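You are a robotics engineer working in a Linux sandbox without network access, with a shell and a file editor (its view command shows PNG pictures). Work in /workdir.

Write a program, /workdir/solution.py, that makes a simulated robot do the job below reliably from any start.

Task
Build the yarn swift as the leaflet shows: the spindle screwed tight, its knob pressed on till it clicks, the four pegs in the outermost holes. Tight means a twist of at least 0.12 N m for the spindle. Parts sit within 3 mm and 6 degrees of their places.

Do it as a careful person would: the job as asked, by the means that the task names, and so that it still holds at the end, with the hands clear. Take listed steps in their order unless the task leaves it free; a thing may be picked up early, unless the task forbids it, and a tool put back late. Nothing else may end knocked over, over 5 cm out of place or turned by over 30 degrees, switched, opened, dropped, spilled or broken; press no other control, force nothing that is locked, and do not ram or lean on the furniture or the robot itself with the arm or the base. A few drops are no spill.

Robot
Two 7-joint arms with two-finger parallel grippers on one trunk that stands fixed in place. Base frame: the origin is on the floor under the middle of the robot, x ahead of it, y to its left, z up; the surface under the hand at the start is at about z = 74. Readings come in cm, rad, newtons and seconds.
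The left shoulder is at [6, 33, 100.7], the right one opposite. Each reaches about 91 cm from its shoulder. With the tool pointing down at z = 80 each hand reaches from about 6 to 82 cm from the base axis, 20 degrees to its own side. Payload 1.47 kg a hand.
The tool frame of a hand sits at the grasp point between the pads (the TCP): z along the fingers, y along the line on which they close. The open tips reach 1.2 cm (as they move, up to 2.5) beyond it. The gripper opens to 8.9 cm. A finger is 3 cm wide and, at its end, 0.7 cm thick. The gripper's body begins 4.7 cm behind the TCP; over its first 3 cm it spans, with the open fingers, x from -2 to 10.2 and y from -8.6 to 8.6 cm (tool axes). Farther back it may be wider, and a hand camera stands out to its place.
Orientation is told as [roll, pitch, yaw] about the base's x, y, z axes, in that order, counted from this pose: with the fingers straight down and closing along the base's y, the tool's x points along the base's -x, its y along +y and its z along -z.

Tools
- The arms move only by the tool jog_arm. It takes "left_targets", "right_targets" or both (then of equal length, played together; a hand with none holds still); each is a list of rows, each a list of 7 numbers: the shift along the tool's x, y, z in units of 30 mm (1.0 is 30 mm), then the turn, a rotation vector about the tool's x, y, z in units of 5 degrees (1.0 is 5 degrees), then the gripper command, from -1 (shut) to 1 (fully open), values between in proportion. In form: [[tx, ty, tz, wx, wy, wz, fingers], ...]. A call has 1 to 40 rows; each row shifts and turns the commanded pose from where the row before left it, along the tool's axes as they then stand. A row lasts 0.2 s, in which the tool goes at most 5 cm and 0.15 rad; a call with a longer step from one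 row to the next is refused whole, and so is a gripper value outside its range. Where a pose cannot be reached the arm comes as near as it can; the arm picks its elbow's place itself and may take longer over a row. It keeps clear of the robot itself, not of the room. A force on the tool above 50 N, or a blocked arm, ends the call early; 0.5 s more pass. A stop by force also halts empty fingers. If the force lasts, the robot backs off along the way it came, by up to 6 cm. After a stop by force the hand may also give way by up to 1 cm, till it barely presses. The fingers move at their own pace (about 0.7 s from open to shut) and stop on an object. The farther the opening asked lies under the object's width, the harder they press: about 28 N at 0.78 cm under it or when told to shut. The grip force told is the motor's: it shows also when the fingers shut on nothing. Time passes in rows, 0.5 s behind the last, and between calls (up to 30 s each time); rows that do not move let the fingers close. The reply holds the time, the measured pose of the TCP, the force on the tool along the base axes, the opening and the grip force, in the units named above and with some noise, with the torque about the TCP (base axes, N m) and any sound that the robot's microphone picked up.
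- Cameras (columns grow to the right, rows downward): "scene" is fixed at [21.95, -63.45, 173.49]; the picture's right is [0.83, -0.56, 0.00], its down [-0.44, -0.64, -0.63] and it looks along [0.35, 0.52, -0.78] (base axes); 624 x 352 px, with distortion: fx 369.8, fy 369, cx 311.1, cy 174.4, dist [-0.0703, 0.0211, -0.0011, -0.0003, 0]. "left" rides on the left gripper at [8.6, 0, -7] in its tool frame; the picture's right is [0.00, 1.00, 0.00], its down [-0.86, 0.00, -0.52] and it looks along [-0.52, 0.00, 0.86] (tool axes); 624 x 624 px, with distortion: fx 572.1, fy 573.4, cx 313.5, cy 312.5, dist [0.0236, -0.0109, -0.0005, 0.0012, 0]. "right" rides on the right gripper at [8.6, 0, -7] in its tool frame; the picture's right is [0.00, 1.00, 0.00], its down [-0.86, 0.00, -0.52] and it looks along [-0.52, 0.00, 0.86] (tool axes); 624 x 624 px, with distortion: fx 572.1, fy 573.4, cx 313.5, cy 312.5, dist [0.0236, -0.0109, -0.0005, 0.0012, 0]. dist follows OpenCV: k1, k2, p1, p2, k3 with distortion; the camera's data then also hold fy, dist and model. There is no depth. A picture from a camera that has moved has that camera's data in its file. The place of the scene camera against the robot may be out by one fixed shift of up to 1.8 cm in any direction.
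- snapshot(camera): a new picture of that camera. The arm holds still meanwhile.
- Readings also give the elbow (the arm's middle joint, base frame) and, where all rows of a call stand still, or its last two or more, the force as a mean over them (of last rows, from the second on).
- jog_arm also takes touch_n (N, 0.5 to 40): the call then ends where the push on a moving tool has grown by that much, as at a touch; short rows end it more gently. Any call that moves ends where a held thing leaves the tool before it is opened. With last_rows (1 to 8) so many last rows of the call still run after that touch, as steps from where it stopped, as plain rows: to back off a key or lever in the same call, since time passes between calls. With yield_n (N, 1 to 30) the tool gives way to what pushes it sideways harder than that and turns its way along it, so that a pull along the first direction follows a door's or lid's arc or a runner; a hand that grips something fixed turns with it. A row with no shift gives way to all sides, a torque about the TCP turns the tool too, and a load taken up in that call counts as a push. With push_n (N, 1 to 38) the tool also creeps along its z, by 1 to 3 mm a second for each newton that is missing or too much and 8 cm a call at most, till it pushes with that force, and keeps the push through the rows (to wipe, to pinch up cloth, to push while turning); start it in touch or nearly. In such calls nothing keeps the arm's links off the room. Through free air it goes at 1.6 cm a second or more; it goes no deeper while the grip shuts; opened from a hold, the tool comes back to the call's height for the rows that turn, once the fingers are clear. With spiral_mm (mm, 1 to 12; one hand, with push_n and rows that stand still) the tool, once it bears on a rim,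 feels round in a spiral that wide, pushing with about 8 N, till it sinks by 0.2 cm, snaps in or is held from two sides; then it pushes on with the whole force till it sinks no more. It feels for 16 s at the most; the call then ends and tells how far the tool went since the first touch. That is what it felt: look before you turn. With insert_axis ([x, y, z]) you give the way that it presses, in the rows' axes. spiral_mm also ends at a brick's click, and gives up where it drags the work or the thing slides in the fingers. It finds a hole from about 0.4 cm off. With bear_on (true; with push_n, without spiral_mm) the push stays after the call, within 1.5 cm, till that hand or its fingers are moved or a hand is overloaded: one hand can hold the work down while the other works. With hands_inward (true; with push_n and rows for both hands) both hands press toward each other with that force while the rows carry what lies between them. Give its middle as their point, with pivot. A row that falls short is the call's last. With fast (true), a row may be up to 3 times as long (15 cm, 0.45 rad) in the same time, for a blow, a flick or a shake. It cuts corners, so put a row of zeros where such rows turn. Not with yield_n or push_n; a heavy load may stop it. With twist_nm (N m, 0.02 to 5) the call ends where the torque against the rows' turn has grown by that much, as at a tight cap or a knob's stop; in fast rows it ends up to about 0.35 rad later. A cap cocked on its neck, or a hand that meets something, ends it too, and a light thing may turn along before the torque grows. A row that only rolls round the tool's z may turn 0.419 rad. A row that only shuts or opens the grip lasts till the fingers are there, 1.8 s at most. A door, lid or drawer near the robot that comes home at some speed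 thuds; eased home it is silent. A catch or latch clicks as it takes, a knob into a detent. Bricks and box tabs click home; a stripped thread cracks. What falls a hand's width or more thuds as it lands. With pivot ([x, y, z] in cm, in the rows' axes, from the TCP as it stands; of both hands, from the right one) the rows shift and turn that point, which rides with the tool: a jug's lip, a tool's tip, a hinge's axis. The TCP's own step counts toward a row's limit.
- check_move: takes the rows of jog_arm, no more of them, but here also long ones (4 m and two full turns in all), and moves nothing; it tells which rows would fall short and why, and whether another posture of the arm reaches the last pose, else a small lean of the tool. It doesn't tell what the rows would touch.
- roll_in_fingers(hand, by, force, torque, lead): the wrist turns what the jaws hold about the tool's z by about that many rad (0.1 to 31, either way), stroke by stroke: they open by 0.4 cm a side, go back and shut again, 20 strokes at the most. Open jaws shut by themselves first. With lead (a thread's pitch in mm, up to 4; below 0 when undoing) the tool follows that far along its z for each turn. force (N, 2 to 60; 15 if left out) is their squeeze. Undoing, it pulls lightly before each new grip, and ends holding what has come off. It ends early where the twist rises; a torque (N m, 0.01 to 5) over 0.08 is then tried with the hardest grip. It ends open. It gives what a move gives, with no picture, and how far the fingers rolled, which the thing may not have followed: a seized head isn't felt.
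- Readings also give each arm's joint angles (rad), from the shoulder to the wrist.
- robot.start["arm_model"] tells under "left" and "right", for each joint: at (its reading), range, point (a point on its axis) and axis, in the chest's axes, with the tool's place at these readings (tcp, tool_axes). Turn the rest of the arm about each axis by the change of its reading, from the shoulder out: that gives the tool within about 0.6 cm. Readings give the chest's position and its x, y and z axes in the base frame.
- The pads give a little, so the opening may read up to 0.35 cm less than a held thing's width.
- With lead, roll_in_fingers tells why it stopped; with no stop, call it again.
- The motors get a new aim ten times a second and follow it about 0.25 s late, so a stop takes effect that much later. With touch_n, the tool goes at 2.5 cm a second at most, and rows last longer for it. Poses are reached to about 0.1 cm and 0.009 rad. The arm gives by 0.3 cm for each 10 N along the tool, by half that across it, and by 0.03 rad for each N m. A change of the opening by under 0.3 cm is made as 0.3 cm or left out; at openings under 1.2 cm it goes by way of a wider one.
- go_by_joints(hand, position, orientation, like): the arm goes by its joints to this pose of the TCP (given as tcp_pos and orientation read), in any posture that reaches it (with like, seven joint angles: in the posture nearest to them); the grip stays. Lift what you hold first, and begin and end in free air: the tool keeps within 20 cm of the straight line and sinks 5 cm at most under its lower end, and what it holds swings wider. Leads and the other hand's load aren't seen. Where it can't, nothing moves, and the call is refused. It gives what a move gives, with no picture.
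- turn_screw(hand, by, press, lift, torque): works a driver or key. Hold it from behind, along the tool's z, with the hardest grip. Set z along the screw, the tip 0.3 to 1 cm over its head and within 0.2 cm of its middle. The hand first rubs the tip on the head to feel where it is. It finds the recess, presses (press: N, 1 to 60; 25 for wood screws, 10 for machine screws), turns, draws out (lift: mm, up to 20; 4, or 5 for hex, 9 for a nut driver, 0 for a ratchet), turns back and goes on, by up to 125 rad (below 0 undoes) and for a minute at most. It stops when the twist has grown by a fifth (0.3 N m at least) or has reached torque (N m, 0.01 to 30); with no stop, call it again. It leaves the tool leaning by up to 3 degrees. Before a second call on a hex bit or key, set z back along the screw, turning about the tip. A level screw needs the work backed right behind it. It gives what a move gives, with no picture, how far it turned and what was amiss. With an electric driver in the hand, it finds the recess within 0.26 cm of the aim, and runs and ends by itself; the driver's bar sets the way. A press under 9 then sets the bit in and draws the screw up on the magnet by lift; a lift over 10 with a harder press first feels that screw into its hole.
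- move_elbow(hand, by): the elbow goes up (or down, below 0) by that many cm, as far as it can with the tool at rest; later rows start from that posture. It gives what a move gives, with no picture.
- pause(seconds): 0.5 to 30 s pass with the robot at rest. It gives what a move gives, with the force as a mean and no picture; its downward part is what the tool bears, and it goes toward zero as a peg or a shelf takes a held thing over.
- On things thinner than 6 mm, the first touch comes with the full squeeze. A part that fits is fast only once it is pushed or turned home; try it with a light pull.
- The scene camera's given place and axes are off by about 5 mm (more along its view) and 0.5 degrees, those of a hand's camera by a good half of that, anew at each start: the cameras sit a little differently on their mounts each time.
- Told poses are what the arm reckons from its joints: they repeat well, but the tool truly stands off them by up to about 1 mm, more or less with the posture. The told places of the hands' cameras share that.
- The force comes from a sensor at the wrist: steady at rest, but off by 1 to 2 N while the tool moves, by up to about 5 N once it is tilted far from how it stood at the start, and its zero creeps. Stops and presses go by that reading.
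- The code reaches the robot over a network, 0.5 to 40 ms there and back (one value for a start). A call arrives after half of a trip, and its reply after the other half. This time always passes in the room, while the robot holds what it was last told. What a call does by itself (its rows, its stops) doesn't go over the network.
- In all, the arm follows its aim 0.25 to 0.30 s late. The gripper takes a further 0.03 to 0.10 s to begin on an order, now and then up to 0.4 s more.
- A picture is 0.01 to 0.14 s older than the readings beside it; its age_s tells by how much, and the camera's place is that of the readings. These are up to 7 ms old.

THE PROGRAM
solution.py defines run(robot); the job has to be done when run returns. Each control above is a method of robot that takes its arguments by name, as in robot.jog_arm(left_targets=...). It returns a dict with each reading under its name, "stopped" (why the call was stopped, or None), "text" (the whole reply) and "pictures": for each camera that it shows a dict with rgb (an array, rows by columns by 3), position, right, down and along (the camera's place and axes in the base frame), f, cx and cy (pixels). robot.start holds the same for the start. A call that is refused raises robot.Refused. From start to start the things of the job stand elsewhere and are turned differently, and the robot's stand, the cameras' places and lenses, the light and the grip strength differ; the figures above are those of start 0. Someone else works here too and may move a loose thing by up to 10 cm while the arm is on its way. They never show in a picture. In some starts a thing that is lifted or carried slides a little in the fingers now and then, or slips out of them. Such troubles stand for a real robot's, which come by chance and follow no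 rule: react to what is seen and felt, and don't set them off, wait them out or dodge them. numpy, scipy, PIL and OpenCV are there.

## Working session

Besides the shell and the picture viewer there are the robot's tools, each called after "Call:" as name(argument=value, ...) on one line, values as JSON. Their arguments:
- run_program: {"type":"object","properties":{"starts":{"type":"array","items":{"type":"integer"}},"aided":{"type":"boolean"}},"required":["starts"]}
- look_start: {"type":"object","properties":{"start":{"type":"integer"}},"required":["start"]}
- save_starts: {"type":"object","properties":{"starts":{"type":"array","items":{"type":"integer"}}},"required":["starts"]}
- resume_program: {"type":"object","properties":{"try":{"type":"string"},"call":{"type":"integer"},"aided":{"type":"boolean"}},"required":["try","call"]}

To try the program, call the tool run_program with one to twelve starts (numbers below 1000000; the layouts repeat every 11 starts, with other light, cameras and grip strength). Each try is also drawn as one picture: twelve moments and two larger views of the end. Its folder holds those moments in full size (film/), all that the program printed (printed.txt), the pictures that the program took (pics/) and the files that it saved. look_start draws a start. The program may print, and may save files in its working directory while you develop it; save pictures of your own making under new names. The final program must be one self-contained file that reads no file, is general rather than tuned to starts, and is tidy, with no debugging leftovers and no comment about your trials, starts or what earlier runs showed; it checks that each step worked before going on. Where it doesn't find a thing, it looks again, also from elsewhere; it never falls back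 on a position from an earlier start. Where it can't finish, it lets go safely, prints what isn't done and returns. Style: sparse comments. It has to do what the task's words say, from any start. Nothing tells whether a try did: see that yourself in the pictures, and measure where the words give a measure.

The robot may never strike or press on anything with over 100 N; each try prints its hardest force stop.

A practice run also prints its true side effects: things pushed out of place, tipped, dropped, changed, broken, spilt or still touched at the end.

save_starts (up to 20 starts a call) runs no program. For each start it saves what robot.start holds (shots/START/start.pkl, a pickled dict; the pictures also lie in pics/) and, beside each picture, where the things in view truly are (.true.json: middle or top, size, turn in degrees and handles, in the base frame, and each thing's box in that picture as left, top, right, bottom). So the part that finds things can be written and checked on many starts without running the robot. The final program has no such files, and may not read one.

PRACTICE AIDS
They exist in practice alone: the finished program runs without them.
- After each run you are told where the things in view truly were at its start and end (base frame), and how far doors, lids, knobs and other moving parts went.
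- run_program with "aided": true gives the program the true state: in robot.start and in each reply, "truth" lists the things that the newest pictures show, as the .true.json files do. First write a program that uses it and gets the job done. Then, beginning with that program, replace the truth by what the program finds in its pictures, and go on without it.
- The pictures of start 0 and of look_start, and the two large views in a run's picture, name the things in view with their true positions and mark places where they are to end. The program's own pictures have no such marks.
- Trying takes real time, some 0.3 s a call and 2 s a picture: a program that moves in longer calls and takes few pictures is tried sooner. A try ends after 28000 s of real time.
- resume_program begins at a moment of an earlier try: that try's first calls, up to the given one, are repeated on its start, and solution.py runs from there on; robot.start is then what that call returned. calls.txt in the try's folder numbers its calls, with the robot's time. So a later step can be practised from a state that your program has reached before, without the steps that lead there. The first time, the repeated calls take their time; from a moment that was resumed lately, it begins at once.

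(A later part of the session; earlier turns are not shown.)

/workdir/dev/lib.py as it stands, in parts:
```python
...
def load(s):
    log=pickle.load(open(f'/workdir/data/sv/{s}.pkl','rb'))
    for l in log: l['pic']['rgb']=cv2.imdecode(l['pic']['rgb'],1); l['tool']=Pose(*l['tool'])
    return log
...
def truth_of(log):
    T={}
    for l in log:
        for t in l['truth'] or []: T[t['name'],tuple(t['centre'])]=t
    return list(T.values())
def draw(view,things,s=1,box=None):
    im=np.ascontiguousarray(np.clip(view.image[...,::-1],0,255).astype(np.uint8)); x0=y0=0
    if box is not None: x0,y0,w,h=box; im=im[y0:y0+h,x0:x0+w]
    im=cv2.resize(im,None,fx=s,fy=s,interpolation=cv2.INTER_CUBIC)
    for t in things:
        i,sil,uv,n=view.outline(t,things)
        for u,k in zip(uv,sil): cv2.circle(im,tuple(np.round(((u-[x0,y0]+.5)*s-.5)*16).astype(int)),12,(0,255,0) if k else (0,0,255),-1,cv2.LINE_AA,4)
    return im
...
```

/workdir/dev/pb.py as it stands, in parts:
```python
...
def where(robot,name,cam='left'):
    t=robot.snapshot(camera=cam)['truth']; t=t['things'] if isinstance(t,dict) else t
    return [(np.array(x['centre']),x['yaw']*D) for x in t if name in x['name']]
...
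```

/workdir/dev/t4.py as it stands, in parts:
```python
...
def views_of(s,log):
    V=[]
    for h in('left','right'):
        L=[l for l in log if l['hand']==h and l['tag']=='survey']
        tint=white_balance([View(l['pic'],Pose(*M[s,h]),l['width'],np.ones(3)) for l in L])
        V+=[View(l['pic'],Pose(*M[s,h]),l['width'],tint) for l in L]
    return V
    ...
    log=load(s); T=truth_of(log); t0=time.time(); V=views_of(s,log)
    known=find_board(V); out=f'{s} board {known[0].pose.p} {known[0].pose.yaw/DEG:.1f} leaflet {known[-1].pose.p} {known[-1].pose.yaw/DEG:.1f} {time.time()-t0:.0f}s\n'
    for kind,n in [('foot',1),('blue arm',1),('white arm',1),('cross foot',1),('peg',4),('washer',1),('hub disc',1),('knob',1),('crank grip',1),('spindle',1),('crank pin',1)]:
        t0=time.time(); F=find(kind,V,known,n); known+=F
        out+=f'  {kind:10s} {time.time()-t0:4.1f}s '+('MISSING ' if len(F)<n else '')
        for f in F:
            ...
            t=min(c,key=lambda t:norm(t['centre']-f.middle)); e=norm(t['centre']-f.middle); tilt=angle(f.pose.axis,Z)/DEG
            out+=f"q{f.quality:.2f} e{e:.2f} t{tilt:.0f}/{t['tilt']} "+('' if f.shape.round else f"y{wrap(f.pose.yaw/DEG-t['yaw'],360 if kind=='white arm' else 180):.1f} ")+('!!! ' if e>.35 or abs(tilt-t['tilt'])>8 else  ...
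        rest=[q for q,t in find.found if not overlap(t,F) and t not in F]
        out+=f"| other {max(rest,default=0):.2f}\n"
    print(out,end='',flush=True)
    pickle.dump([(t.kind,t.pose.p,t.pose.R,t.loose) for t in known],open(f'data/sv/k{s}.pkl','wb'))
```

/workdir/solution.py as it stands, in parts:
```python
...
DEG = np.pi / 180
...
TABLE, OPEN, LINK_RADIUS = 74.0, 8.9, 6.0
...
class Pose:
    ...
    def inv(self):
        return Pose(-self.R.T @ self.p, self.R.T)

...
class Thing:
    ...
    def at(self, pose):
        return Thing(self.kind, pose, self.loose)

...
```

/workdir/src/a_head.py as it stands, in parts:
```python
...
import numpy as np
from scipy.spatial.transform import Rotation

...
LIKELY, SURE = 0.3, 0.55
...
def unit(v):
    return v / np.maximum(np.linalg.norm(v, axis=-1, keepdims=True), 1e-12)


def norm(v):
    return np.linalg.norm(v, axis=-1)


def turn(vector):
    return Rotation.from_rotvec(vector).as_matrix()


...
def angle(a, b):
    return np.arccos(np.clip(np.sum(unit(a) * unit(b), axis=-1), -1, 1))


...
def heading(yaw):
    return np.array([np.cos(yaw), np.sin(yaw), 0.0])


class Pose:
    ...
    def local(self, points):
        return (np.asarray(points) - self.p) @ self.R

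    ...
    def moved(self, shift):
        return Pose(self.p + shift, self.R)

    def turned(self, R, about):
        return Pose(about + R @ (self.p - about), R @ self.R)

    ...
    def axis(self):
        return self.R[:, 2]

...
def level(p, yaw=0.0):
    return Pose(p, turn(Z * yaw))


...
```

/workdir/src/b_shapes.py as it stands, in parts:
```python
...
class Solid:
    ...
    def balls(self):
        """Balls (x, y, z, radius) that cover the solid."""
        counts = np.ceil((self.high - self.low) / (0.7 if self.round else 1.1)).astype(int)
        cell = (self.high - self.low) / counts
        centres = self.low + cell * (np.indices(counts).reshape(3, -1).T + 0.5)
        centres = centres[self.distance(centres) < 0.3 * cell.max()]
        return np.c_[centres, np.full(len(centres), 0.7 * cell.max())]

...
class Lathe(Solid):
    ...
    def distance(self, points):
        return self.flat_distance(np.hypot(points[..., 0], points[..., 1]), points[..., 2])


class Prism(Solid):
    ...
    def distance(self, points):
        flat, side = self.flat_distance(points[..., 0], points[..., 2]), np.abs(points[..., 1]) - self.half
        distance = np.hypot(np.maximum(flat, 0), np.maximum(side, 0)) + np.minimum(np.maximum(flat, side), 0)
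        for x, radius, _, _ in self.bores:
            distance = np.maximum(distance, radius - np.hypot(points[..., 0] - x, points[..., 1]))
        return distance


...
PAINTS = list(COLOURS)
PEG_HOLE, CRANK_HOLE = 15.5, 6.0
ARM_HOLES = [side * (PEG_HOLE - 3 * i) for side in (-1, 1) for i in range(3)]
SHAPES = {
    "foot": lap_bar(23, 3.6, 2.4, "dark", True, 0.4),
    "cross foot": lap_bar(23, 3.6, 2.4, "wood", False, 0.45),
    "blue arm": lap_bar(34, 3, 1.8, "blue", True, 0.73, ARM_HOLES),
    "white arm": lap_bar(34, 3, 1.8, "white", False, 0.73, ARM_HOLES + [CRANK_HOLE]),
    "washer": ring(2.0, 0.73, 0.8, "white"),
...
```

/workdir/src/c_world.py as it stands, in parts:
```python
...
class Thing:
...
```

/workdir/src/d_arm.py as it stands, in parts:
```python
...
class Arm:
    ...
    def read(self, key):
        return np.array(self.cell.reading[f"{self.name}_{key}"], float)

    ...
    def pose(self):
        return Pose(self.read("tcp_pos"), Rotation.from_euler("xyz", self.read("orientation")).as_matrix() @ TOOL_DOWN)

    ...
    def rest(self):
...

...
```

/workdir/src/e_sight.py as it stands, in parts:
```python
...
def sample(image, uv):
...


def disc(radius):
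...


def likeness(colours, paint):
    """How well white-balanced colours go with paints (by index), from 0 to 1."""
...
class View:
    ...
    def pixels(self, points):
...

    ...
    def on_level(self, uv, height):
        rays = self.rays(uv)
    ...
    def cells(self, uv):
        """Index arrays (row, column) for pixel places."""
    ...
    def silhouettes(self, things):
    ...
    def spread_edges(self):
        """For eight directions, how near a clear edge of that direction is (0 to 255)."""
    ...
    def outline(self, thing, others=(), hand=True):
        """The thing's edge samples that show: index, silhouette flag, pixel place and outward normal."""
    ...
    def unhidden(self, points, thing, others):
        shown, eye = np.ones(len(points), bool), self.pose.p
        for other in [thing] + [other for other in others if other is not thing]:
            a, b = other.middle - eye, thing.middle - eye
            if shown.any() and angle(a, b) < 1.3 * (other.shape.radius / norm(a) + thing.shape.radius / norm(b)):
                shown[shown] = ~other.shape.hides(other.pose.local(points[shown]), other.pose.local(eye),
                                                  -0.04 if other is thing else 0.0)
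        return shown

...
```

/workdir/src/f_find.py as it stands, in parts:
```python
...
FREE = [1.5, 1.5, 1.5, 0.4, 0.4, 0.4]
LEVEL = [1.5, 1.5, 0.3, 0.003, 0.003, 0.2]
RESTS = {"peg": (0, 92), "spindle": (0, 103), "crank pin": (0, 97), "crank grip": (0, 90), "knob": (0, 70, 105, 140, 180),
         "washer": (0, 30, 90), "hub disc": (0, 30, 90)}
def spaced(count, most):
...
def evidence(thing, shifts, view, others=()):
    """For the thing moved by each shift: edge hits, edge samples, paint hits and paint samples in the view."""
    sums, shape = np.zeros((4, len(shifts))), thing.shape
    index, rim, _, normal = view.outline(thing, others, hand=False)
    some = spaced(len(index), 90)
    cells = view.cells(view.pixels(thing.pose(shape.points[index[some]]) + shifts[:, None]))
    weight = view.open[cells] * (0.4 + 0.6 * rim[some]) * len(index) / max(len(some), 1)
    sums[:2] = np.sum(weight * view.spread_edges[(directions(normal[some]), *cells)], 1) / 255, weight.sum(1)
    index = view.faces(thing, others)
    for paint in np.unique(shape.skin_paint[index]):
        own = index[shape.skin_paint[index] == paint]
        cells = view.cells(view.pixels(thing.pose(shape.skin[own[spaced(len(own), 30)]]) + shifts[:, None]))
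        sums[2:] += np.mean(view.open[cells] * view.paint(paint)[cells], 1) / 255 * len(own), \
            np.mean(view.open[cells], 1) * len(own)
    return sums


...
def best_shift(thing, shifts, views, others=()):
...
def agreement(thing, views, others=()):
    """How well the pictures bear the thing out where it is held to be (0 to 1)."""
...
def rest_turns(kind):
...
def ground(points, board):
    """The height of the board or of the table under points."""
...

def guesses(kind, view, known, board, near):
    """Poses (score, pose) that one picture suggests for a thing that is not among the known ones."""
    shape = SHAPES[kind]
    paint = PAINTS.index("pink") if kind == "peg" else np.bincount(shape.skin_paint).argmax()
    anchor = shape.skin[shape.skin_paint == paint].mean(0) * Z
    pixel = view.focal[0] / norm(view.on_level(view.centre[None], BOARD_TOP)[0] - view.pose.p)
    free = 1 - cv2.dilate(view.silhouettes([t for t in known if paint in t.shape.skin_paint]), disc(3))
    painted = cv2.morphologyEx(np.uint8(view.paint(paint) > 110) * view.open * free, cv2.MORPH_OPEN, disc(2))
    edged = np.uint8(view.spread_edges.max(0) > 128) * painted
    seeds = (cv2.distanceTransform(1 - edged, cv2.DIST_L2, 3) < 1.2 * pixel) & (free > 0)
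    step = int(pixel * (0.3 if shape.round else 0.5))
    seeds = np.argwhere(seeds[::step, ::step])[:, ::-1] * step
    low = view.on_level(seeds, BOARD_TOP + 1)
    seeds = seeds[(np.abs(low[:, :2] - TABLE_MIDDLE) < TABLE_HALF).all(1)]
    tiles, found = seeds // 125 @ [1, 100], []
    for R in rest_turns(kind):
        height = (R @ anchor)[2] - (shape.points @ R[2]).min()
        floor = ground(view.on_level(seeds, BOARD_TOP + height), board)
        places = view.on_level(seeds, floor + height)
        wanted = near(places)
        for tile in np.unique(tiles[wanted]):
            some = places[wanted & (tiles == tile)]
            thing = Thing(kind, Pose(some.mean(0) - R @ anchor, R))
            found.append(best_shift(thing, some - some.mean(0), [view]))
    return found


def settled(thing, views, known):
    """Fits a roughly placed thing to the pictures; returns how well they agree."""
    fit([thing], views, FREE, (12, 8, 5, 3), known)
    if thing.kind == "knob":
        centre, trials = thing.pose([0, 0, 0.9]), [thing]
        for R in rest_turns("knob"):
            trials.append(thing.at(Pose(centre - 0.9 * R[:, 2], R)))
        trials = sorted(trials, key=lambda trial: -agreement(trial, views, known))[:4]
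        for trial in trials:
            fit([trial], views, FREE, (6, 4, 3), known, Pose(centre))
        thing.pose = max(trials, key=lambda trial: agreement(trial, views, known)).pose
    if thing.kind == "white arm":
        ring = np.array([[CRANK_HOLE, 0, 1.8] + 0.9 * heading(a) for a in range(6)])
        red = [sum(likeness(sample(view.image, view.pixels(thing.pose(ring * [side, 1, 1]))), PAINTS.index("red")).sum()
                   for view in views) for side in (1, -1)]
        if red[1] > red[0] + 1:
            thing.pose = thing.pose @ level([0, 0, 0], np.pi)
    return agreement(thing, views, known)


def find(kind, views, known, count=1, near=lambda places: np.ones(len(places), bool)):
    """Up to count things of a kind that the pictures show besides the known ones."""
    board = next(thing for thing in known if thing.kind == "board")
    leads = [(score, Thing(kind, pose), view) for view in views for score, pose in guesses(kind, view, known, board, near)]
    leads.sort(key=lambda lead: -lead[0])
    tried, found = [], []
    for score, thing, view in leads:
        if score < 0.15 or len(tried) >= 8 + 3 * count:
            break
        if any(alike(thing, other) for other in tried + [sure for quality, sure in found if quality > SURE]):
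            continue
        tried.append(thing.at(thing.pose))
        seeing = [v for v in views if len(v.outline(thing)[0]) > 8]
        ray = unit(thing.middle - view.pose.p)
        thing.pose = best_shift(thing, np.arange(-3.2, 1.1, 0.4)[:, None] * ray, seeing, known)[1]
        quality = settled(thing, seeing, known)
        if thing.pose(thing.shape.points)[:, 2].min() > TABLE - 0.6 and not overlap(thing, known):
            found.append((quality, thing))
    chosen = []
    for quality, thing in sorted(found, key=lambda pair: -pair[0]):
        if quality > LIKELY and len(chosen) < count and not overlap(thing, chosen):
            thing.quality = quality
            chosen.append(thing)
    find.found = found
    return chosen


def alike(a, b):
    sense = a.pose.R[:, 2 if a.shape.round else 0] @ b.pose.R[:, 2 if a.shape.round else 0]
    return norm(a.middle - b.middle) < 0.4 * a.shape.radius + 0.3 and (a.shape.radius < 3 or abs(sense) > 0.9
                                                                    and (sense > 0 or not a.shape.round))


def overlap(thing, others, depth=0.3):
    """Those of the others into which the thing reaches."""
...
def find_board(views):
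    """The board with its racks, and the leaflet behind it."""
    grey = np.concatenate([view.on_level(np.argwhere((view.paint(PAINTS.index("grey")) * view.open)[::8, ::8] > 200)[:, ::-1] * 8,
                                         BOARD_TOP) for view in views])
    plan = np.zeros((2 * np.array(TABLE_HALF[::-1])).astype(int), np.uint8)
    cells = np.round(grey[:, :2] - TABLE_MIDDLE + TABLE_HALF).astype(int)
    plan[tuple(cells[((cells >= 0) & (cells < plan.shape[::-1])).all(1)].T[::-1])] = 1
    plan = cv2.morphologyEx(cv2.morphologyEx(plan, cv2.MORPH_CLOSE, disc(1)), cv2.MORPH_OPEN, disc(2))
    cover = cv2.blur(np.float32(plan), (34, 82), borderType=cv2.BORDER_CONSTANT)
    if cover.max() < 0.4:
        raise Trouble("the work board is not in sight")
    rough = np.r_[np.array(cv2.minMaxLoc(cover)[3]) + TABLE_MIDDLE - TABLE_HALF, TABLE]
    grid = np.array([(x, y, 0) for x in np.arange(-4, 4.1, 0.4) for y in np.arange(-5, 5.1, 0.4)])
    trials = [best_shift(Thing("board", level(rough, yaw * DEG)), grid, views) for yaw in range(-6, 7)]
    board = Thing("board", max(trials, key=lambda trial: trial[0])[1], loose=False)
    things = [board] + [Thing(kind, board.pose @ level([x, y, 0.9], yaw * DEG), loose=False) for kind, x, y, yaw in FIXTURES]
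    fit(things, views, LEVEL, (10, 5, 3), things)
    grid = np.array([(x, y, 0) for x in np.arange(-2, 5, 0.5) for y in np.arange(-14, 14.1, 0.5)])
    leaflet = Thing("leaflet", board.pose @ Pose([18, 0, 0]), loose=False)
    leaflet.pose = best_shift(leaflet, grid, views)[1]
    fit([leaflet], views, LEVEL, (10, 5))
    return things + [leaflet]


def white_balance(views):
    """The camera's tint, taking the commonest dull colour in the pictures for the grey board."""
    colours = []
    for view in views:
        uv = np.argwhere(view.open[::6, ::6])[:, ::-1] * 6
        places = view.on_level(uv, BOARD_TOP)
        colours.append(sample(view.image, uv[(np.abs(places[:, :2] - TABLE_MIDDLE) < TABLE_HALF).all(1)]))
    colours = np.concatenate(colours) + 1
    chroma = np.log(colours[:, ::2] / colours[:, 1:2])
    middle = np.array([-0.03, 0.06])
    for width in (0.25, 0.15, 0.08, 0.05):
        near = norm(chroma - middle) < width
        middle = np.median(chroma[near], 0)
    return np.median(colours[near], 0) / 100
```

```bash
cd /workdir && python3 - <<'E'
s=open('/workdir/src/f_find.py').read()
a=s.index('def guesses'); b=s.index('def settled')
s=s[:a]+'''def seeds(view, paint, known, spacing):
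    """A grid of pixels close to unexplained patches of a paint."""
    pixel = view.focal[0] / norm(view.on_level(view.centre[None], BOARD_TOP)[0] - view.pose.p)
    taken = view.silhouettes([thing for thing in known if paint in thing.shape.skin_paint and thing.kind != "leaflet"])
    free = 1 - cv2.dilate(taken, disc(4))
    patches = cv2.morphologyEx(np.uint8(view.paint(paint) > 110) * view.open * free, cv2.MORPH_OPEN, disc(2))
    if PAINTS[paint] in ("wood", "dark", "white"):
        borders = [cv2.morphologyEx(view.silhouettes([thing]), cv2.MORPH_GRADIENT, disc(13)) if thing.kind == "board"
                   else cv2.dilate(view.silhouettes([thing]), disc(9)) for thing in known if not thing.loose]
        patches = patches * (view.spread_edges.max(0) > 200) * (sum(borders) == 0)
    close = (cv2.distanceTransform(np.uint8(patches == 0), cv2.DIST_L2, 3) < 1.2 * pixel) & (free > 0)
    step = int(pixel * spacing)
    uv = np.argwhere(close[::step, ::step])[:, ::-1] * step
    return uv[on_table(view.on_level(uv, TABLE), 1.5)]


def on_table(points, margin=0.0):
    return (np.abs(points[..., :2] - TABLE_MIDDLE) < TABLE_HALF - margin).all(-1)


def guesses(kind, view, known, near):
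    """Poses (score, pose) that one picture suggests for a thing that is not among the known ones."""
    shape, board = SHAPES[kind], next(thing for thing in known if thing.kind == "board")
    paint = PAINTS.index("pink") if kind == "peg" else np.bincount(shape.skin_paint).argmax()
    anchor = shape.skin[shape.skin_paint == paint].mean(0) * Z
    uv = seeds(view, paint, known, 0.3 if shape.round else 0.6)
    tiles, found = uv // (156 if shape.round else 312) @ [1, 100], []
    for R in rest_turns(kind) if len(uv) else []:
        height = (R @ anchor)[2] - (shape.points @ R[2]).min()
        places = view.on_level(uv, ground(view.on_level(uv, BOARD_TOP + height), board) + height)
        wanted = near(places)
        for tile in np.unique(tiles[wanted]):
            some = places[wanted & (tiles == tile)]
            found.append(best_shift(Thing(kind, Pose(some.mean(0) - R @ anchor, R)), some - some.mean(0), [view], None))
    return found


'''+s[b:]
s=s.replace('''    board = next(thing for thing in known if thing.kind == "board")
    leads''','    leads').replace("guesses(kind, view, known, board, near)","guesses(kind, view, known, near)")
s=s.replace("uv[(np.abs(places[:, :2] - TABLE_MIDDLE) < TABLE_HALF).all(1)]","uv[on_table(places)]")
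s=s.replace("spaced(len(index), 90)","spaced(len(index), 70)").replace("spaced(len(own), 30)","spaced(len(own), 20)")
open('/workdir/src/f_find.py','w').write(s)
s=open('/workdir/src/e_sight.py').read()
s=s.replace("for other in [thing] + [other for other in others if other is not thing]:","for other in [] if others is None else [thing] + [other for other in others if other is not thing]:")
open('/workdir/src/e_sight.py','w').write(s)
E
export OMP_NUM_THREADS=1; python3 dev/t4.py 11 & python3 -m cProfile -o v/prof dev/t4.py 14; wait; python3 -c "
import pstats; pstats.Stats('v/prof').sort_stats('tottime').print_stats(14)" | tail -20 | cut -c1-150
```

```text
11 board [64.92 -2.97 73.89] 0.0 leaflet [83.09 -3.05 73.96] 0.0 2s
  foot        3.4s q0.72 e0.07 t1/0 y-0.0 | other 0.22
  blue arm    3.8s q0.79 e0.10 t0/0 y0.0 | other 0.03
  white arm   3.5s q0.76 e0.08 t1/0 y0.2 | other 0.30
  cross foot  4.0s q0.88 e0.07 t0/0 y-0.1 | other 0.12
  peg         2.8s q0.87 e0.08 t0/0 q0.84 e0.31 t1/0 q0.83 e0.18 t0/0 q0.82 e0.27 t0/0 | other 0.21
  washer      2.3s q0.71 e0.13 t15/15 | other 0.43
  hub disc    0.6s q0.78 e0.10 t7/0 | other 0.07
  knob        4.0s q0.83 e0.23 t59/143 !!! | other 0.00
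  crank grip  1.2s q0.82 e0.09 t1/0 | other 0.00
  spindle    10.0s q0.78 e0.24 t101/103 | other 0.13
  crank pin   6.4s q0.75 e0.39 t2/0 !!! | other 0.25
14 board [64.96  7.32 73.86] 0.0 leaflet [83.16  7.02 73.9 ] 0.1 3s
  foot        4.4s q0.76 e0.04 t1/0 y0.0 | other 0.53
  blue arm    3.7s q0.83 e0.08 t0/0 y0.1 | other 0.05
  white arm   4.3s q0.66 e0.15 t2/3 y-0.2 | other 0.04
  cross foot  4.8s q0.93 e0.06 t0/0 y0.0 | other 0.31
  peg         3.5s q0.77 e0.42 t1/0 !!! q0.77 e0.28 t1/0 q0.66 e0.24 t93/92 q0.65 e0.21 t0/0 | other 0.13
  washer      1.9s q0.59 e0.46 t21/12 !!! | other 0.44
  hub disc    0.8s q0.66 e0.16 t7/0 | other 0.10
  knob        6.9s q0.73 e0.25 t123/122 | other 0.00
  crank grip  2.1s q0.87 e0.04 t1/0 | other 0.15
  spindle    10.9s q0.83 e0.45 t100/103 !!! | other 0.27
  crank pin   7.1s q0.81 e0.14 t1/0 | other 0.30
   Ordered by: internal time
   List reduced from 2346 to 14 due to restriction <14>

   ncalls  tottime  percall  cumtime  percall filename:lineno(function)
    14035    7.666    0.001   30.490    0.002 /workdir/src/f_find.py:15(evidence)
   115879    6.525    0.000    9.401    0.000 /workdir/src/e_sight.py:48(pixels)
  1079697    5.496    0.000    5.496    0.000 {method 'reduce' of 'numpy.ufunc' objects}
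   214035    3.215    0.000    3.243    0.000 /workdir/src/a_head.py:67(local)
    19668    1.594    0.000   14.721    0.001 /workdir/src/e_sight.py:84(outline)
    29742    1.514    0.000    5.978    0.000 /workdir/src/b_shapes.py:68(hides)
   328331    1.168    0.000    1.213    0.000 /workdir/src/a_head.py:64(__call__)
      804    1.050    0.001    1.050    0.001 {dilate}
     4162    0.989    0.000    1.574    0.000 /workdir/src/e_sight.py:16(likeness)
   283357    0.920    0.000    2.803    0.000 /workdir/src/a_head.py:20(unit)
    13549    0.836    0.000    2.044    0.000 /workdir/src/b_shapes.py:55(flat_distance)
     8391    0.800    0.000    2.066    0.000 /workdir/src/b_shapes.py:139(distance)
```

```bash
cd /workdir && python3 - <<'E'
s=open('/workdir/src/f_find.py').read()
a=s.index('def settled'); b=s.index('def find(')
s=s[:a]+'''def knob_facing(knob, views, known):
    """The knob's outline hardly tells how it is turned: this weighs its flat side and its dark bore as well."""
    spokes = np.array([heading(a) for a in np.arange(8) * np.pi / 4])

    def worth(trial):
        contrasts = [0.0]
        for view in views:
            uv = view.pixels(trial.pose([0.3 * spokes, 0.75 * spokes]))
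            if angle(view.pose.p - trial.pose.p, -trial.pose.axis) < 70 * DEG and view.open[view.cells(uv)].all():
                bore, rim = np.log(sample(view.image, uv)[..., 1] + 6)
                contrasts.append(np.clip(np.sort(rim)[2] - np.sort(bore)[-3] - 0.1, -0.2, 0.3))
        return agreement(trial, views, known) + np.mean(contrasts) + 0.03 * (trial.pose.axis[2] > 0.99)

    centre = knob.pose(KNOB_CENTRE)
    trials = [knob] + [knob.at(Pose(centre - R @ KNOB_CENTRE, R)) for R in rest_turns("knob")]
    best = sorted(trials[2:], key=worth)[-3:] + trials[:2]
    for trial in best:
        fit([trial], views, LEVEL if trial is trials[1] else FREE, (6, 4, 3), known, Pose(centre))
    return max(best, key=worth).pose


def crank_side(arm, views):
    """The white arm's pose with the red ring on the proper side."""
    ring = np.array([[CRANK_HOLE, 0, 1.8] + 0.9 * heading(a) for a in range(6)])
    red = [sum(likeness(sample(view.image, view.pixels(arm.pose(ring * [side, 1, 1]))), PAINTS.index("red")).sum()
               for view in views) for side in (1, -1)]
    return arm.pose @ level([0, 0, 0], np.pi * (red[1] > red[0] + 1))


def settled(thing, views, known):
    """Fits a roughly placed thing to the pictures; returns how well they agree."""
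    fit([thing], views, FREE, (12, 8, 5, 3), known)
    if thing.kind == "knob" and agreement(thing, views, known) > LIKELY:
        thing.pose = knob_facing(thing, views, known)
    if thing.kind == "white arm":
        thing.pose = crank_side(thing, views)
    return agreement(thing, views, known)


'''+s[b:]
s=s.replace('"knob": (0, 70, 105, 140, 180)','"knob": (0, 55, 80, 105, 130, 155, 180)')
open('/workdir/src/f_find.py','w').write(s)
s=open('/workdir/src/b_shapes.py').read()
s=s.replace("PEG_HOLE, CRANK_HOLE = 15.5, 6.0","PEG_HOLE, CRANK_HOLE, KNOB_CENTRE = 15.5, 6.0, 0.9 * Z")
open('/workdir/src/b_shapes.py','w').write(s)
E
export OMP_NUM_THREADS=1; python3 dev/t4.py 11 12 13 14 15 16 > v/o1 & python3 dev/t4.py 17 18 19 20 21 > v/o2; wait; cat v/o1 v/o2 | cut -c1-125
```

```text
11 board [64.92 -2.97 73.89] 0.0 leaflet [83.09 -3.05 73.96] 0.0 2s
  foot        3.3s q0.72 e0.07 t1/0 y-0.0 | other 0.22
  blue arm    3.5s q0.79 e0.10 t0/0 y0.0 | other 0.03
  white arm   3.4s q0.76 e0.08 t1/0 y0.2 | other 0.30
  cross foot  4.0s q0.88 e0.07 t0/0 y-0.1 | other 0.12
  peg         2.9s q0.87 e0.08 t0/0 q0.84 e0.31 t1/0 q0.83 e0.18 t0/0 q0.82 e0.27 t0/0 | other 0.21
  washer      2.4s q0.71 e0.13 t15/15 | other 0.43
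  hub disc    0.6s q0.78 e0.10 t7/0 | other 0.07
  knob        3.1s q0.75 e0.14 t147/143 | other 0.75
  crank grip  1.3s q0.82 e0.09 t1/0 | other 0.00
  spindle     8.9s q0.78 e0.24 t101/103 | other 0.13
  crank pin   5.5s q0.75 e0.39 t2/0 !!! | other 0.25
12 board [64.99 -3.06 73.84] -0.0 leaflet [83.91  4.68 73.88] -1.4 2s
  foot        3.1s q0.71 e0.20 t2/0 y-0.2 | other 0.25
  blue arm    3.1s q0.77 e0.19 t0/0 y-0.0 | other 0.04
  white arm   3.3s q0.67 e0.13 t6/0 y0.0 | other 0.33
  cross foot  4.0s q0.91 e0.16 t0/0 y-0.0 | other 0.22
  peg         2.9s q0.87 e0.31 t1/0 q0.86 e0.05 t0/0 q0.83 e0.06 t90/89 q0.81 e0.07 t0/0 | other 0.22
  washer      1.8s q0.72 e0.48 t9/0 !!! | other 0.43
  hub disc    0.5s q0.77 e0.07 t5/0 | other 0.07
  knob        1.7s MISSING | other 0.00
  crank grip  1.0s q0.85 e0.17 t1/0 | other 0.00
  spindle     7.8s q0.76 e0.37 t102/103 !!! | other 0.13
  crank pin   5.2s q0.72 e0.24 t0/0 | other 0.28
13 board [65.   -2.9  73.82] -0.1 leaflet [83.89 -1.91 73.85] 0.6 2s
  foot        3.5s q0.62 e0.16 t1/0 y-0.2 | other 0.34
  blue arm    3.1s q0.74 e0.10 t0/0 y0.0 | other 0.06
  white arm   3.1s q0.78 e0.16 t4/3 y0.3 | other 0.32
  cross foot  4.4s q0.91 e0.11 t0/0 y0.3 | other 0.16
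  peg         3.3s q0.83 e0.19 t0/0 q0.81 e0.32 t93/93 q0.80 e0.10 t0/0 q0.77 e0.20 t0/0 | other 0.20
  washer      2.3s q0.61 e0.32 t7/0 | other 0.49
  hub disc    0.7s q0.70 e0.23 t0/0 | other 0.00
  knob        1.8s MISSING | other 0.00
  crank grip  1.2s q0.79 e0.10 t1/0 | other 0.19
  spindle    10.8s q0.74 e0.13 t100/103 | other 0.21
  crank pin   7.1s q0.73 e0.19 t3/0 | other 0.29
14 board [64.96  7.32 73.86] 0.0 leaflet [83.16  7.02 73.9 ] 0.1 2s
  foot        3.9s q0.76 e0.04 t1/0 y0.0 | other 0.53
  blue arm    3.4s q0.83 e0.08 t0/0 y0.1 | other 0.05
  white arm   3.8s q0.66 e0.15 t2/3 y-0.2 | other 0.04
  cross foot  4.3s q0.93 e0.06 t0/0 y0.0 | other 0.31
  peg         3.0s q0.77 e0.42 t1/0 !!! q0.77 e0.28 t1/0 q0.66 e0.24 t93/92 q0.65 e0.21 t0/0 | other 0.13
  washer      1.7s q0.59 e0.46 t21/12 !!! | other 0.44
  hub disc    0.7s q0.66 e0.16 t7/0 | other 0.10
  knob        2.2s q0.73 e0.24 t124/122 | other 0.00
  crank grip  1.7s q0.87 e0.04 t1/0 | other 0.15
  spindle    10.0s q0.83 e0.45 t100/103 !!! | other 0.27
  crank pin   6.5s q0.81 e0.14 t1/0 | other 0.30
15 board [64.97  2.04 73.88] 0.0 leaflet [83.14  2.   73.96] 0.1 3s
  foot        4.0s q0.67 e0.05 t2/0 y-0.1 | other 0.19
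  blue arm    3.5s q0.81 e0.03 t0/0 y0.0 | other 0.00
  white arm   3.3s q0.78 e0.07 t4/4 y-0.2 | other 0.02
  cross foot  4.7s q0.93 e0.04 t0/0 y0.0 | other 0.21
  peg         3.3s q0.82 e0.33 t1/0 q0.82 e0.25 t1/0 q0.80 e0.04 t0/0 q0.80 e0.05 t0/0 | other 0.21
  washer      1.0s q0.74 e0.17 t16/0 !!! | other 0.18
  hub disc    0.5s q0.78 e0.03 t7/0 | other 0.00
  knob        3.2s q0.34 e2.04 t57/0 !!! | other 0.00
  crank grip  1.2s q0.76 e0.06 t0/0 | other 0.00
  spindle    10.5s q0.81 e0.17 t100/103 | other 0.14
  crank pin   7.2s q0.77 e0.80 t2/0 !!! | other 0.31
16 board [64.91 12.14 73.85] -0.1 leaflet [83.09 12.05 73.88] -0.1 2s
  foot        4.1s q0.66 e0.05 t2/0 y-0.2 | other 0.22
  blue arm    3.6s q0.85 e0.09 t0/0 y0.0 | other 0.05
  white arm   3.9s q0.68 e0.16 t3/0 y-0.0 | other 0.04
  cross foot  4.2s q0.96 e0.08 t0/0 y0.0 | other 0.42
  peg         2.8s q0.84 e0.05 t0/0 q0.83 e0.17 t94/93 q0.79 e0.15 t0/0 q0.78 e0.19 t0/0 | other 0.22
  washer      1.3s q0.69 e0.37 t5/0 !!! | other 0.27
  hub disc    1.1s q0.70 e0.14 t12/13 | other 0.00
  knob        1.7s q0.87 e0.15 t0/0 | other 0.00
  crank grip  1.1s q0.85 e0.04 t1/0 | other 0.00
  spindle     9.0s q0.79 e0.13 t100/103 | other 0.09
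  crank pin   5.6s q0.73 e0.42 t1/0 !!! | other 0.28
17 board [65.02 -2.87 73.94] 0.1 leaflet [83.2  -2.91 74.03] -0.0 2s
  foot        3.4s q0.73 e0.16 t1/0 y0.1 | other 0.31
  blue arm    3.3s q0.75 e0.02 t0/0 y0.4 | other 0.00
  white arm   2.7s q0.54 e0.68 t6/0 y0.1 !!! | other 0.23
  cross foot  3.9s q0.84 e0.03 t1/0 y0.3 | other 0.33
  peg         2.8s q0.86 e0.15 t87/87 q0.83 e0.10 t0/0 q0.78 e0.11 t1/0 q0.74 e0.08 t0/0 | other 0.26
  washer      1.7s q0.77 e0.29 t3/0 | other 0.40
  hub disc    0.7s q0.78 e0.05 t3/0 | other 0.32
  knob        1.6s MISSING | other 0.00
  crank grip  1.1s q0.80 e0.09 t1/0 | other 0.00
  spindle     8.9s q0.79 e0.28 t101/103 | other 0.13
  crank pin   5.9s q0.69 e0.50 t3/0 !!! | other 0.30
18 board [64.91 12.23 73.99] -0.3 leaflet [83.84 17.71 74.07] 0.4 2s
  foot        3.4s q0.56 e0.05 t0/0 y-0.0 | other 0.23
  blue arm    3.1s q0.78 e0.06 t0/0 y0.1 | other 0.06
  white arm   3.4s q0.56 e0.31 t1/0 y0.0 | other 0.05
  cross foot  3.7s q0.91 e0.06 t4/4 y-0.4 | other 0.11
  peg         3.6s q0.72 e0.30 t1/0 q0.71 e0.26 t0/0 q0.71 e0.28 t1/0 q0.56 e0.40 t1/0 !!! | other 0.41
  washer      1.7s q0.47 e0.52 t20/13 !!! | other 0.13
  hub disc    0.6s q0.80 e0.30 t2/0 | other 0.05
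  knob        2.6s MISSING | other 0.25
  crank grip  1.1s q0.78 e0.11 t1/0 | other 0.00
  spindle     9.0s q0.72 e0.12 t102/103 | other 0.17
  crank pin   5.8s q0.73 e0.20 t0/0 | other 0.34
19 board [65.01 12.08 73.91] -0.0 leaflet [83.69 13.03 74.01] -0.6 2s
  foot        3.7s q0.64 e0.11 t1/0 y0.1 | other 0.36
  blue arm    3.1s q0.85 e0.05 t0/0 y0.2 | other 0.04
  white arm   4.0s q0.58 e0.30 t16/0 y0.3 !!! | other 0.00
  cross foot  4.0s q0.94 e0.06 t0/0 y0.1 | other 0.33
  peg         2.8s q0.86 e0.26 t71/72 q0.85 e0.11 t0/0 q0.79 e0.05 t0/0 q0.79 e0.04 t0/0 | other 0.19
  washer      1.7s q0.65 e0.23 t16/0 !!! | other 0.33
  hub disc    0.6s q0.79 e0.04 t5/0 | other 0.21
  knob        2.2s MISSING | other 0.00
  crank grip  1.1s q0.85 e0.08 t0/0 | other 0.00
  spindle     9.5s q0.73 e0.27 t100/103 | other 0.17
  crank pin   6.2s q0.76 e0.08 t1/0 | other 0.40
20 board [65.02 -2.79 73.89] 0.1 leaflet [83.17 -3.   73.97] 0.1 2s
  foot        3.4s q0.63 e0.12 t2/0 y-0.1 | other 0.21
  blue arm    3.8s q0.71 e0.10 t0/0 y0.1 | other 0.05
  white arm   3.0s q0.69 e0.15 t0/0 y-0.3 | other 0.30
  cross foot  4.3s q0.91 e0.10 t1/0 y-0.1 | other 0.11
  peg         3.3s q0.80 e0.17 t0/0 q0.77 e0.21 t0/0 q0.76 e0.18 t0/0 q0.63 e0.21 t1/0 | other 0.16
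  washer      1.9s q0.70 e0.31 t14/0 !!! | other 0.45
  hub disc    0.6s MISSING | other 0.25
  knob        2.1s q0.78 e0.23 t57/0 !!! | other 0.00
  crank grip  1.3s q0.83 e0.11 t1/0 | other 0.00
  spindle    10.0s q0.72 e0.31 t102/103 | other 0.15
  crank pin   6.2s q0.74 e0.20 t1/0 | other 0.30
21 board [64.9   7.11 73.85] -0.1 leaflet [83.99  7.72 73.95] 0.6 2s
  foot        3.7s q0.69 e0.05 t1/0 y0.1 | other 0.25
  blue arm    3.4s q0.81 e0.08 t0/0 y0.1 | other 0.07
  white arm   4.7s q0.63 e0.22 t7/0 y-0.1 | other 0.04
  cross foot  4.2s q0.88 e0.07 t0/0 y0.0 | other 0.23
  peg         3.7s q0.86 e0.10 t0/0 q0.75 e0.29 t0/0 q0.71 e0.16 t0/0 q0.71 e0.13 t0/0 | other 0.26
  washer      2.5s q0.75 e0.51 t4/0 !!! | other 0.12
  hub disc    0.9s q0.61 e0.28 t15/0 !!! | other 0.11
  knob        2.4s q0.85 e0.14 t0/0 | other 0.00
  crank grip  1.2s q0.86 e0.09 t1/0 | other 0.09
  spindle     9.5s q0.82 e0.19 t101/103 | other 0.29
  crank pin   6.1s q0.77 e0.23 t1/0 | other 0.40
```

```bash
cd /workdir && python3 - <<'E'
s=open('/workdir/src/f_find.py').read()
a=s.index('def knob_facing'); b=s.index('def alike(')
s=s[:a]+'''def laid(thing, supports):
    """The pose in which the thing comes to rest on the supports if it sinks and tips from where it is."""
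    pose, shape = thing.pose, thing.shape
    samples = np.concatenate([shape.points[spaced(len(shape.points), 900)], shape.skin])
    supports = [other for other in supports if other is not thing and
                other.shape.distance(other.pose.local(thing.middle)) < shape.radius + 1]
    for tip in (0.0,) if thing.kind == "knob" else (0.15, 0.15, 0.08, 0.03):
        points, centre = pose(samples), pose(shape.balls[:, :3].mean(0))
        points = points[points[:, 2] < points[:, 2].min() + 3.2]
        floor = np.full(len(points), TABLE)
        for other in supports:
            probe = points + 0.7 * Z
            for _ in range(8):
                gap = other.shape.distance(other.pose.local(probe))
                probe = probe - gap[:, None] * Z
            floor = np.where((np.abs(gap) < 0.03) & (probe[:, 2] < points[:, 2] + 0.7), np.maximum(floor, probe[:, 2]), floor)
        rise, a, b = linprog([1, 0, 0], -np.c_[np.ones(len(points)), (points - centre)[:, :2]], points[:, 2] - floor,
                             bounds=[(None, None), (-tip, tip), (-tip, tip)]).x
        pose = pose.turned(turn([b, -a, 0]), centre).moved(rise * Z)
    return pose


def knob_facing(knob, views, known):
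    """The knob's outline hardly tells how it is turned: this weighs its flat side and its dark bore as well."""
    spokes = np.array([heading(a) for a in np.arange(8) * np.pi / 4])

    def worth(trial):
        contrasts = [0.0]
        for view in views:
            uv = view.pixels(trial.pose([0.3 * spokes, 0.75 * spokes]))
            if angle(view.pose.p - trial.pose.p, -trial.pose.axis) < 70 * DEG and view.open[view.cells(uv)].all():
                bore, rim = np.log(sample(view.image, uv)[..., 1] + 6)
                contrasts.append(np.clip(np.sort(rim)[2] - np.sort(bore)[-3] - 0.1, -0.2, 0.3))
        return agreement(trial, views, known) + np.mean(contrasts) + 0.08 * (trial.pose.axis[2] > 0.99)

    centre = knob.pose(KNOB_CENTRE)
    upright, *tipped = [knob.at(Pose(centre - R @ KNOB_CENTRE, R)) for R in rest_turns("knob")]
    best = [upright] + sorted(tipped, key=worth)[-3:]
    for trial in best:
        trial.pose = laid(trial.at(trial.pose.moved(0.4 * Z)), known)
        slack = RESTING if trial is upright else RESTING[:3] + FREE[3:]
        fit([trial], views, slack, (8, 5, 3), known, Pose(trial.pose(KNOB_CENTRE)))
    return max(best, key=worth).pose


def crank_side(arm, views):
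    """The white arm's pose with the red ring on the proper side."""
    ring = np.array([[CRANK_HOLE, 0, 1.8] + 0.9 * heading(a) for a in range(6)])
    red = [sum(likeness(sample(view.image, view.pixels(arm.pose(ring * [side, 1, 1]))), PAINTS.index("red")).sum()
               for view in views) for side in (1, -1)]
    return arm.pose @ level([0, 0, 0], np.pi * (red[1] > red[0] + 1))


def settled(thing, views, known):
    """Fits a roughly placed thing to the pictures, resting on what is under it; returns how well they agree."""
    known = [other for other in known if other is not thing]
    fit([thing], views, FREE, (12, 8, 5, 3), known)
    trials = [(agreement(thing, views, known), 0.0, thing.pose)]
    if trials[0][0] < 0.2:
        return trials[0][0]
    if thing.kind == "knob":
        thing.pose = knob_facing(thing, views, known)
        return agreement(thing, views, known)
    rests = []
    for supports in (known, [other for other in known if other.kind == "board"]):
        pose = laid(thing, supports)
        if not any(pose.gap(rest) < (0.1, 0) and angle(pose.axis, rest.axis) < 0.02 for rest in rests):
            rests.append(pose)
            trial = thing.at(pose)
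            fit([trial], views, RESTING, (8, 5, 3), known)
            trials.append((agreement(trial, views, known), 0.1, trial.pose))
    quality, _, thing.pose = max(trials, key=lambda trial: trial[0] + trial[1] - 0.2 * len(overlap(thing.at(trial[2]), known)))
    if thing.kind == "white arm":
        thing.pose = crank_side(thing, views)
    return quality


def find(kind, views, known, count=1, near=lambda places: np.ones(len(places), bool)):
    """Up to count things of a kind that the pictures show besides the known ones."""
    leads = [(score, Thing(kind, pose), view) for view in views for score, pose in guesses(kind, view, known, near)]
    leads.sort(key=lambda lead: -lead[0])
    tried, found = [], []
    for score, thing, view in leads:
        sure = [other for quality, other in found if quality > SURE]
        if score < 0.15 + 0.3 * (len(sure) >= count) or len(tried) >= 7 + 3 * count:
            break
        if any(alike(thing, other) for other in tried + sure):
            continue
        tried.append(thing.at(thing.pose))
        seeing = [other for other in views if len(other.outline(thing, None)[0]) > 8]
        ray = unit(thing.middle - view.pose.p)
        thing.pose = best_shift(thing, np.arange(-3.2, 1.1, 0.4)[:, None] * ray, seeing, known)[1]
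        quality = settled(thing, seeing, known)
        if thing.pose(thing.shape.points)[:, 2].min() > TABLE - 0.6 and not overlap(thing, known, 0.45):
            found.append((quality, thing))
    chosen = []
    for quality, thing in sorted(found, key=lambda pair: -pair[0]):
        if quality > LIKELY and len(chosen) < count and not overlap(thing, chosen):
            thing.quality = quality
            chosen.append(thing)
    find.found = found
    return chosen


'''+s[b:]
s=s.replace("LEVEL = [1.5, 1.5, 0.3, 0.003, 0.003, 0.2]","LEVEL = [1.5, 1.5, 0.01, 0.001, 0.001, 0.2]\nRESTING = [1.0, 1.0, 0.04, 0.008, 0.008, 0.2]")
s=s.replace("pose.gap(rest) < (0.1, 0) and","norm(pose.p - rest.p) < 0.1 and")
s=s.replace("fit(things, views, LEVEL, (10, 5, 3), things)","fit(things, views, LEVEL, (12, 8, 5, 4), things)")
open('/workdir/src/f_find.py','w').write(s)
s=open('/workdir/src/a_head.py').read()
s=s.replace("from scipy.spatial","from scipy.optimize import linprog\nfrom scipy.spatial")
open('/workdir/src/a_head.py','w').write(s)
s=open('/workdir/dev/t4.py').read()
s=s.replace("out+=f'  {kind:10s} {time.time()-t0:4.1f}s '+","keep=out; out=f'  {kind:10s} {time.time()-t0:4.1f}s '+").replace('''{max(rest,default=0):.2f}\\n"''','''{max(rest,default=0):.2f}\\n"
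        out=keep+(out if '!!!' in out or 'MISS' in out or max(rest,default=0)>.42 or min(f.quality for f in F)<.6 else '')''').replace("e>.35 or abs(tilt-t['tilt'])>8","e>.3 or abs(tilt-t['tilt'])>4")
open('/workdir/dev/t4.py','w').write(s)
E
export OMP_NUM_THREADS=1; time (python3 dev/t4.py 11 12 13 14 15 16 > v/o1 & python3 dev/t4.py 17 18 19 20 21 > v/o2; wait); cat v/o1 v/o2 | cut -c1-125
```

```text
11 board [64.94 -2.96 74.  ] 0.0 leaflet [83.08 -3.05 74.  ] 0.0 3s
  knob        3.0s q0.77 e0.12 t146/143 | other 0.75
12 board [65.   -2.88 74.  ] -0.0 leaflet [83.89  4.7  74.  ] -1.4 2s
  washer      1.8s q0.72 e0.48 t9/0 !!! | other 0.48
13 board [65.02 -2.85 74.  ] -0.2 leaflet [83.86 -1.93 74.  ] 0.6 3s
  peg         3.9s q0.82 e0.13 t0/0 q0.81 e0.32 t93/93 !!! q0.78 e0.07 t0/0 q0.74 e0.08 t0/0 | other 0.20
  washer      2.2s q0.58 e0.11 t0/0 | other 0.00
14 board [64.98  7.36 74.  ] 0.0 leaflet [83.14  7.03 74.  ] 0.1 3s
  foot        4.4s q0.76 e0.03 t0/0 y0.0 | other 0.53
  washer      1.7s q0.58 e0.13 t10/12 | other 0.00
  spindle    10.8s q0.83 e0.45 t100/103 !!! | other 0.29
15 board [64.98  2.06 74.  ] 0.0 leaflet [83.13  2.   74.  ] 0.1 3s
16 board [64.94 12.16 74.  ] -0.1 leaflet [83.07 12.06 74.  ] -0.1 2s
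  crank pin   8.2s q0.71 e0.05 t1/0 | other 0.45
17 board [65.03 -2.87 74.  ] 0.0 leaflet [83.21 -2.91 74.  ] 0.0 3s
18 board [64.91 12.23 74.  ] -0.3 leaflet [83.86 17.72 74.  ] 0.4 2s
  foot        2.8s q0.56 e0.06 t0/0 y-0.0 | other 0.00
  white arm   2.5s q0.56 e0.31 t0/0 y0.0 !!! | other 0.00
  peg         3.1s q0.71 e0.29 t1/0 q0.71 e0.25 t0/0 q0.70 e0.28 t1/0 q0.57 e0.09 t1/0 | other 0.26
  washer      1.9s q0.42 e0.20 t13/13 | other 0.13
  hub disc    0.6s q0.70 e0.33 t4/0 !!! | other 0.00
19 board [65.01 12.1  74.  ] -0.0 leaflet [83.69 13.02 74.  ] -0.6 3s
20 board [65.03 -2.77 74.  ] 0.1 leaflet [83.17 -3.   74.  ] 0.1 3s
  hub disc    0.9s q0.48 e0.25 t2/31 !!! | other 0.00
21 board [64.92  7.13 74.  ] -0.1 leaflet [83.97  7.73 74.  ] 0.6 3s
real	4m26.295s
user	7m54.213s
sys	0m1.147s
```

```bash
cd /workdir && python3 - <<'E'
s=open('/workdir/src/f_find.py').read()
s=s.replace('''def white_balance(''','''def register(views, things):
    """Evens out the small errors of the views' poses, so that all of them agree on the given things."""
    for view in views:
        copies = [thing.at(thing.pose) for thing in things]
        frame = Pose(view.on_level(view.centre[None], BOARD_TOP)[0])
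        view.pose = fit(copies, [view], [0.2, 0.2, 0.05, 0.003, 0.003, 0.004], (8, 5, 3), copies, frame).inv() @ view.pose


def white_balance(''')
open('/workdir/src/f_find.py','w').write(s)
s=open('/workdir/dev/t4.py').read()
s=s.replace("known=find_board(V);","known=find_board(V); register(V,known);")
open('/workdir/dev/t4.py','w').write(s)
E
export OMP_NUM_THREADS=1; time (python3 dev/t4.py 12 13 14 > v/o1 & python3 dev/t4.py 18 20 16 > v/o2; wait); cat v/o1 v/o2 | cut -c1-125
```

```text
12 board [65.   -2.88 74.  ] -0.0 leaflet [83.89  4.7  74.  ] -1.4 3s
  washer      1.8s q0.73 e0.35 t8/0 !!! | other 0.48
13 board [65.02 -2.85 74.  ] -0.2 leaflet [83.86 -1.93 74.  ] 0.6 4s
14 board [64.98  7.36 74.  ] 0.0 leaflet [83.14  7.03 74.  ] 0.1 3s
  foot        4.6s q0.77 e0.03 t0/0 y0.1 | other 0.53
  washer      1.7s q0.65 e0.55 t19/12 !!! | other 0.00
18 board [64.91 12.23 74.  ] -0.3 leaflet [83.86 17.72 74.  ] 0.4 3s
  white arm   2.7s q0.69 e0.30 t0/0 y-0.2 !!! | other 0.00
  washer      1.5s q0.55 e0.26 t12/13 | other 0.00
  knob        2.6s q0.80 e0.31 t0/0 !!! | other 0.00
  spindle    10.4s q0.70 e0.20 t104/103 | other 0.44
  crank pin   7.7s q0.74 e0.12 t0/0 | other 0.48
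20 board [65.03 -2.77 74.  ] 0.1 leaflet [83.17 -3.   74.  ] 0.1 4s
  hub disc    1.0s q0.52 e0.25 t4/31 !!! | other 0.00
  crank pin   7.9s q0.76 e0.75 t1/0 !!! | other 0.25
16 board [64.94 12.16 74.  ] -0.1 leaflet [83.07 12.06 74.  ] -0.1 3s
  crank pin   8.4s q0.72 e0.13 t1/0 | other 0.44
real	2m22.781s
user	4m34.181s
sys	0m0.966s
```

```bash
cd /workdir && cat > dev/t7.py <<'E'
exec(open('dev/t4.py').read().split("if __name__")[0])
ims=[]
for s,kind in ((12,'washer'),(20,'crank pin'),(20,'hub disc')):
    log=load(s); V=views_of(s,log); T=truth_of(log)
    known=[Thing(k,Pose(p,R),l) for k,p,R,l in pickle.load(open(f'data/sv/k{s}.pkl','rb'))]; register(V,known[:9])
    f=[k for k in known if k.kind==kind][0]
    g=f.at(laid(f,known)); fit([g],V,RESTING,(8,5,3),[k for k in known if k is not f])
    vs=sorted(V,key=lambda v:-len(v.outline(f)[0])*v.open[v.cells(v.pixels(f.middle))].astype(int))[:3]
    for t in (f,g):
        print(kind,t.middle,angle(t.pose.axis,Z)/DEG,agreement(t,V,[k for k in known if k is not f]))
        for v in vs:
            c=np.clip(v.pixels(f.middle)-45,0,533).astype(int); ims.append(draw(v,[t],3.3,(*c,90,90)))
cv2.imwrite('v/a.png',tile(ims,6))
E
python3 dev/t7.py
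```

```text
washer [75.11 -9.11 75.65] 8.05311631705979 0.729310241752811
washer [75.11 -9.11 75.3 ] 0.04871626206357618 0.6278907420623231
crank pin [77.22 35.57 78.72] 1.1572945073769225 0.7604434189148208
crank pin [77.24 35.61 78.  ] 1.0977208816485908 0.5684172982173883
hub disc [ 82.51 -30.48  75.29] 3.90745767367967 0.5163523302919639
hub disc [ 82.42 -30.49  75.11] 26.366462207352065 0.7183511850150897
```

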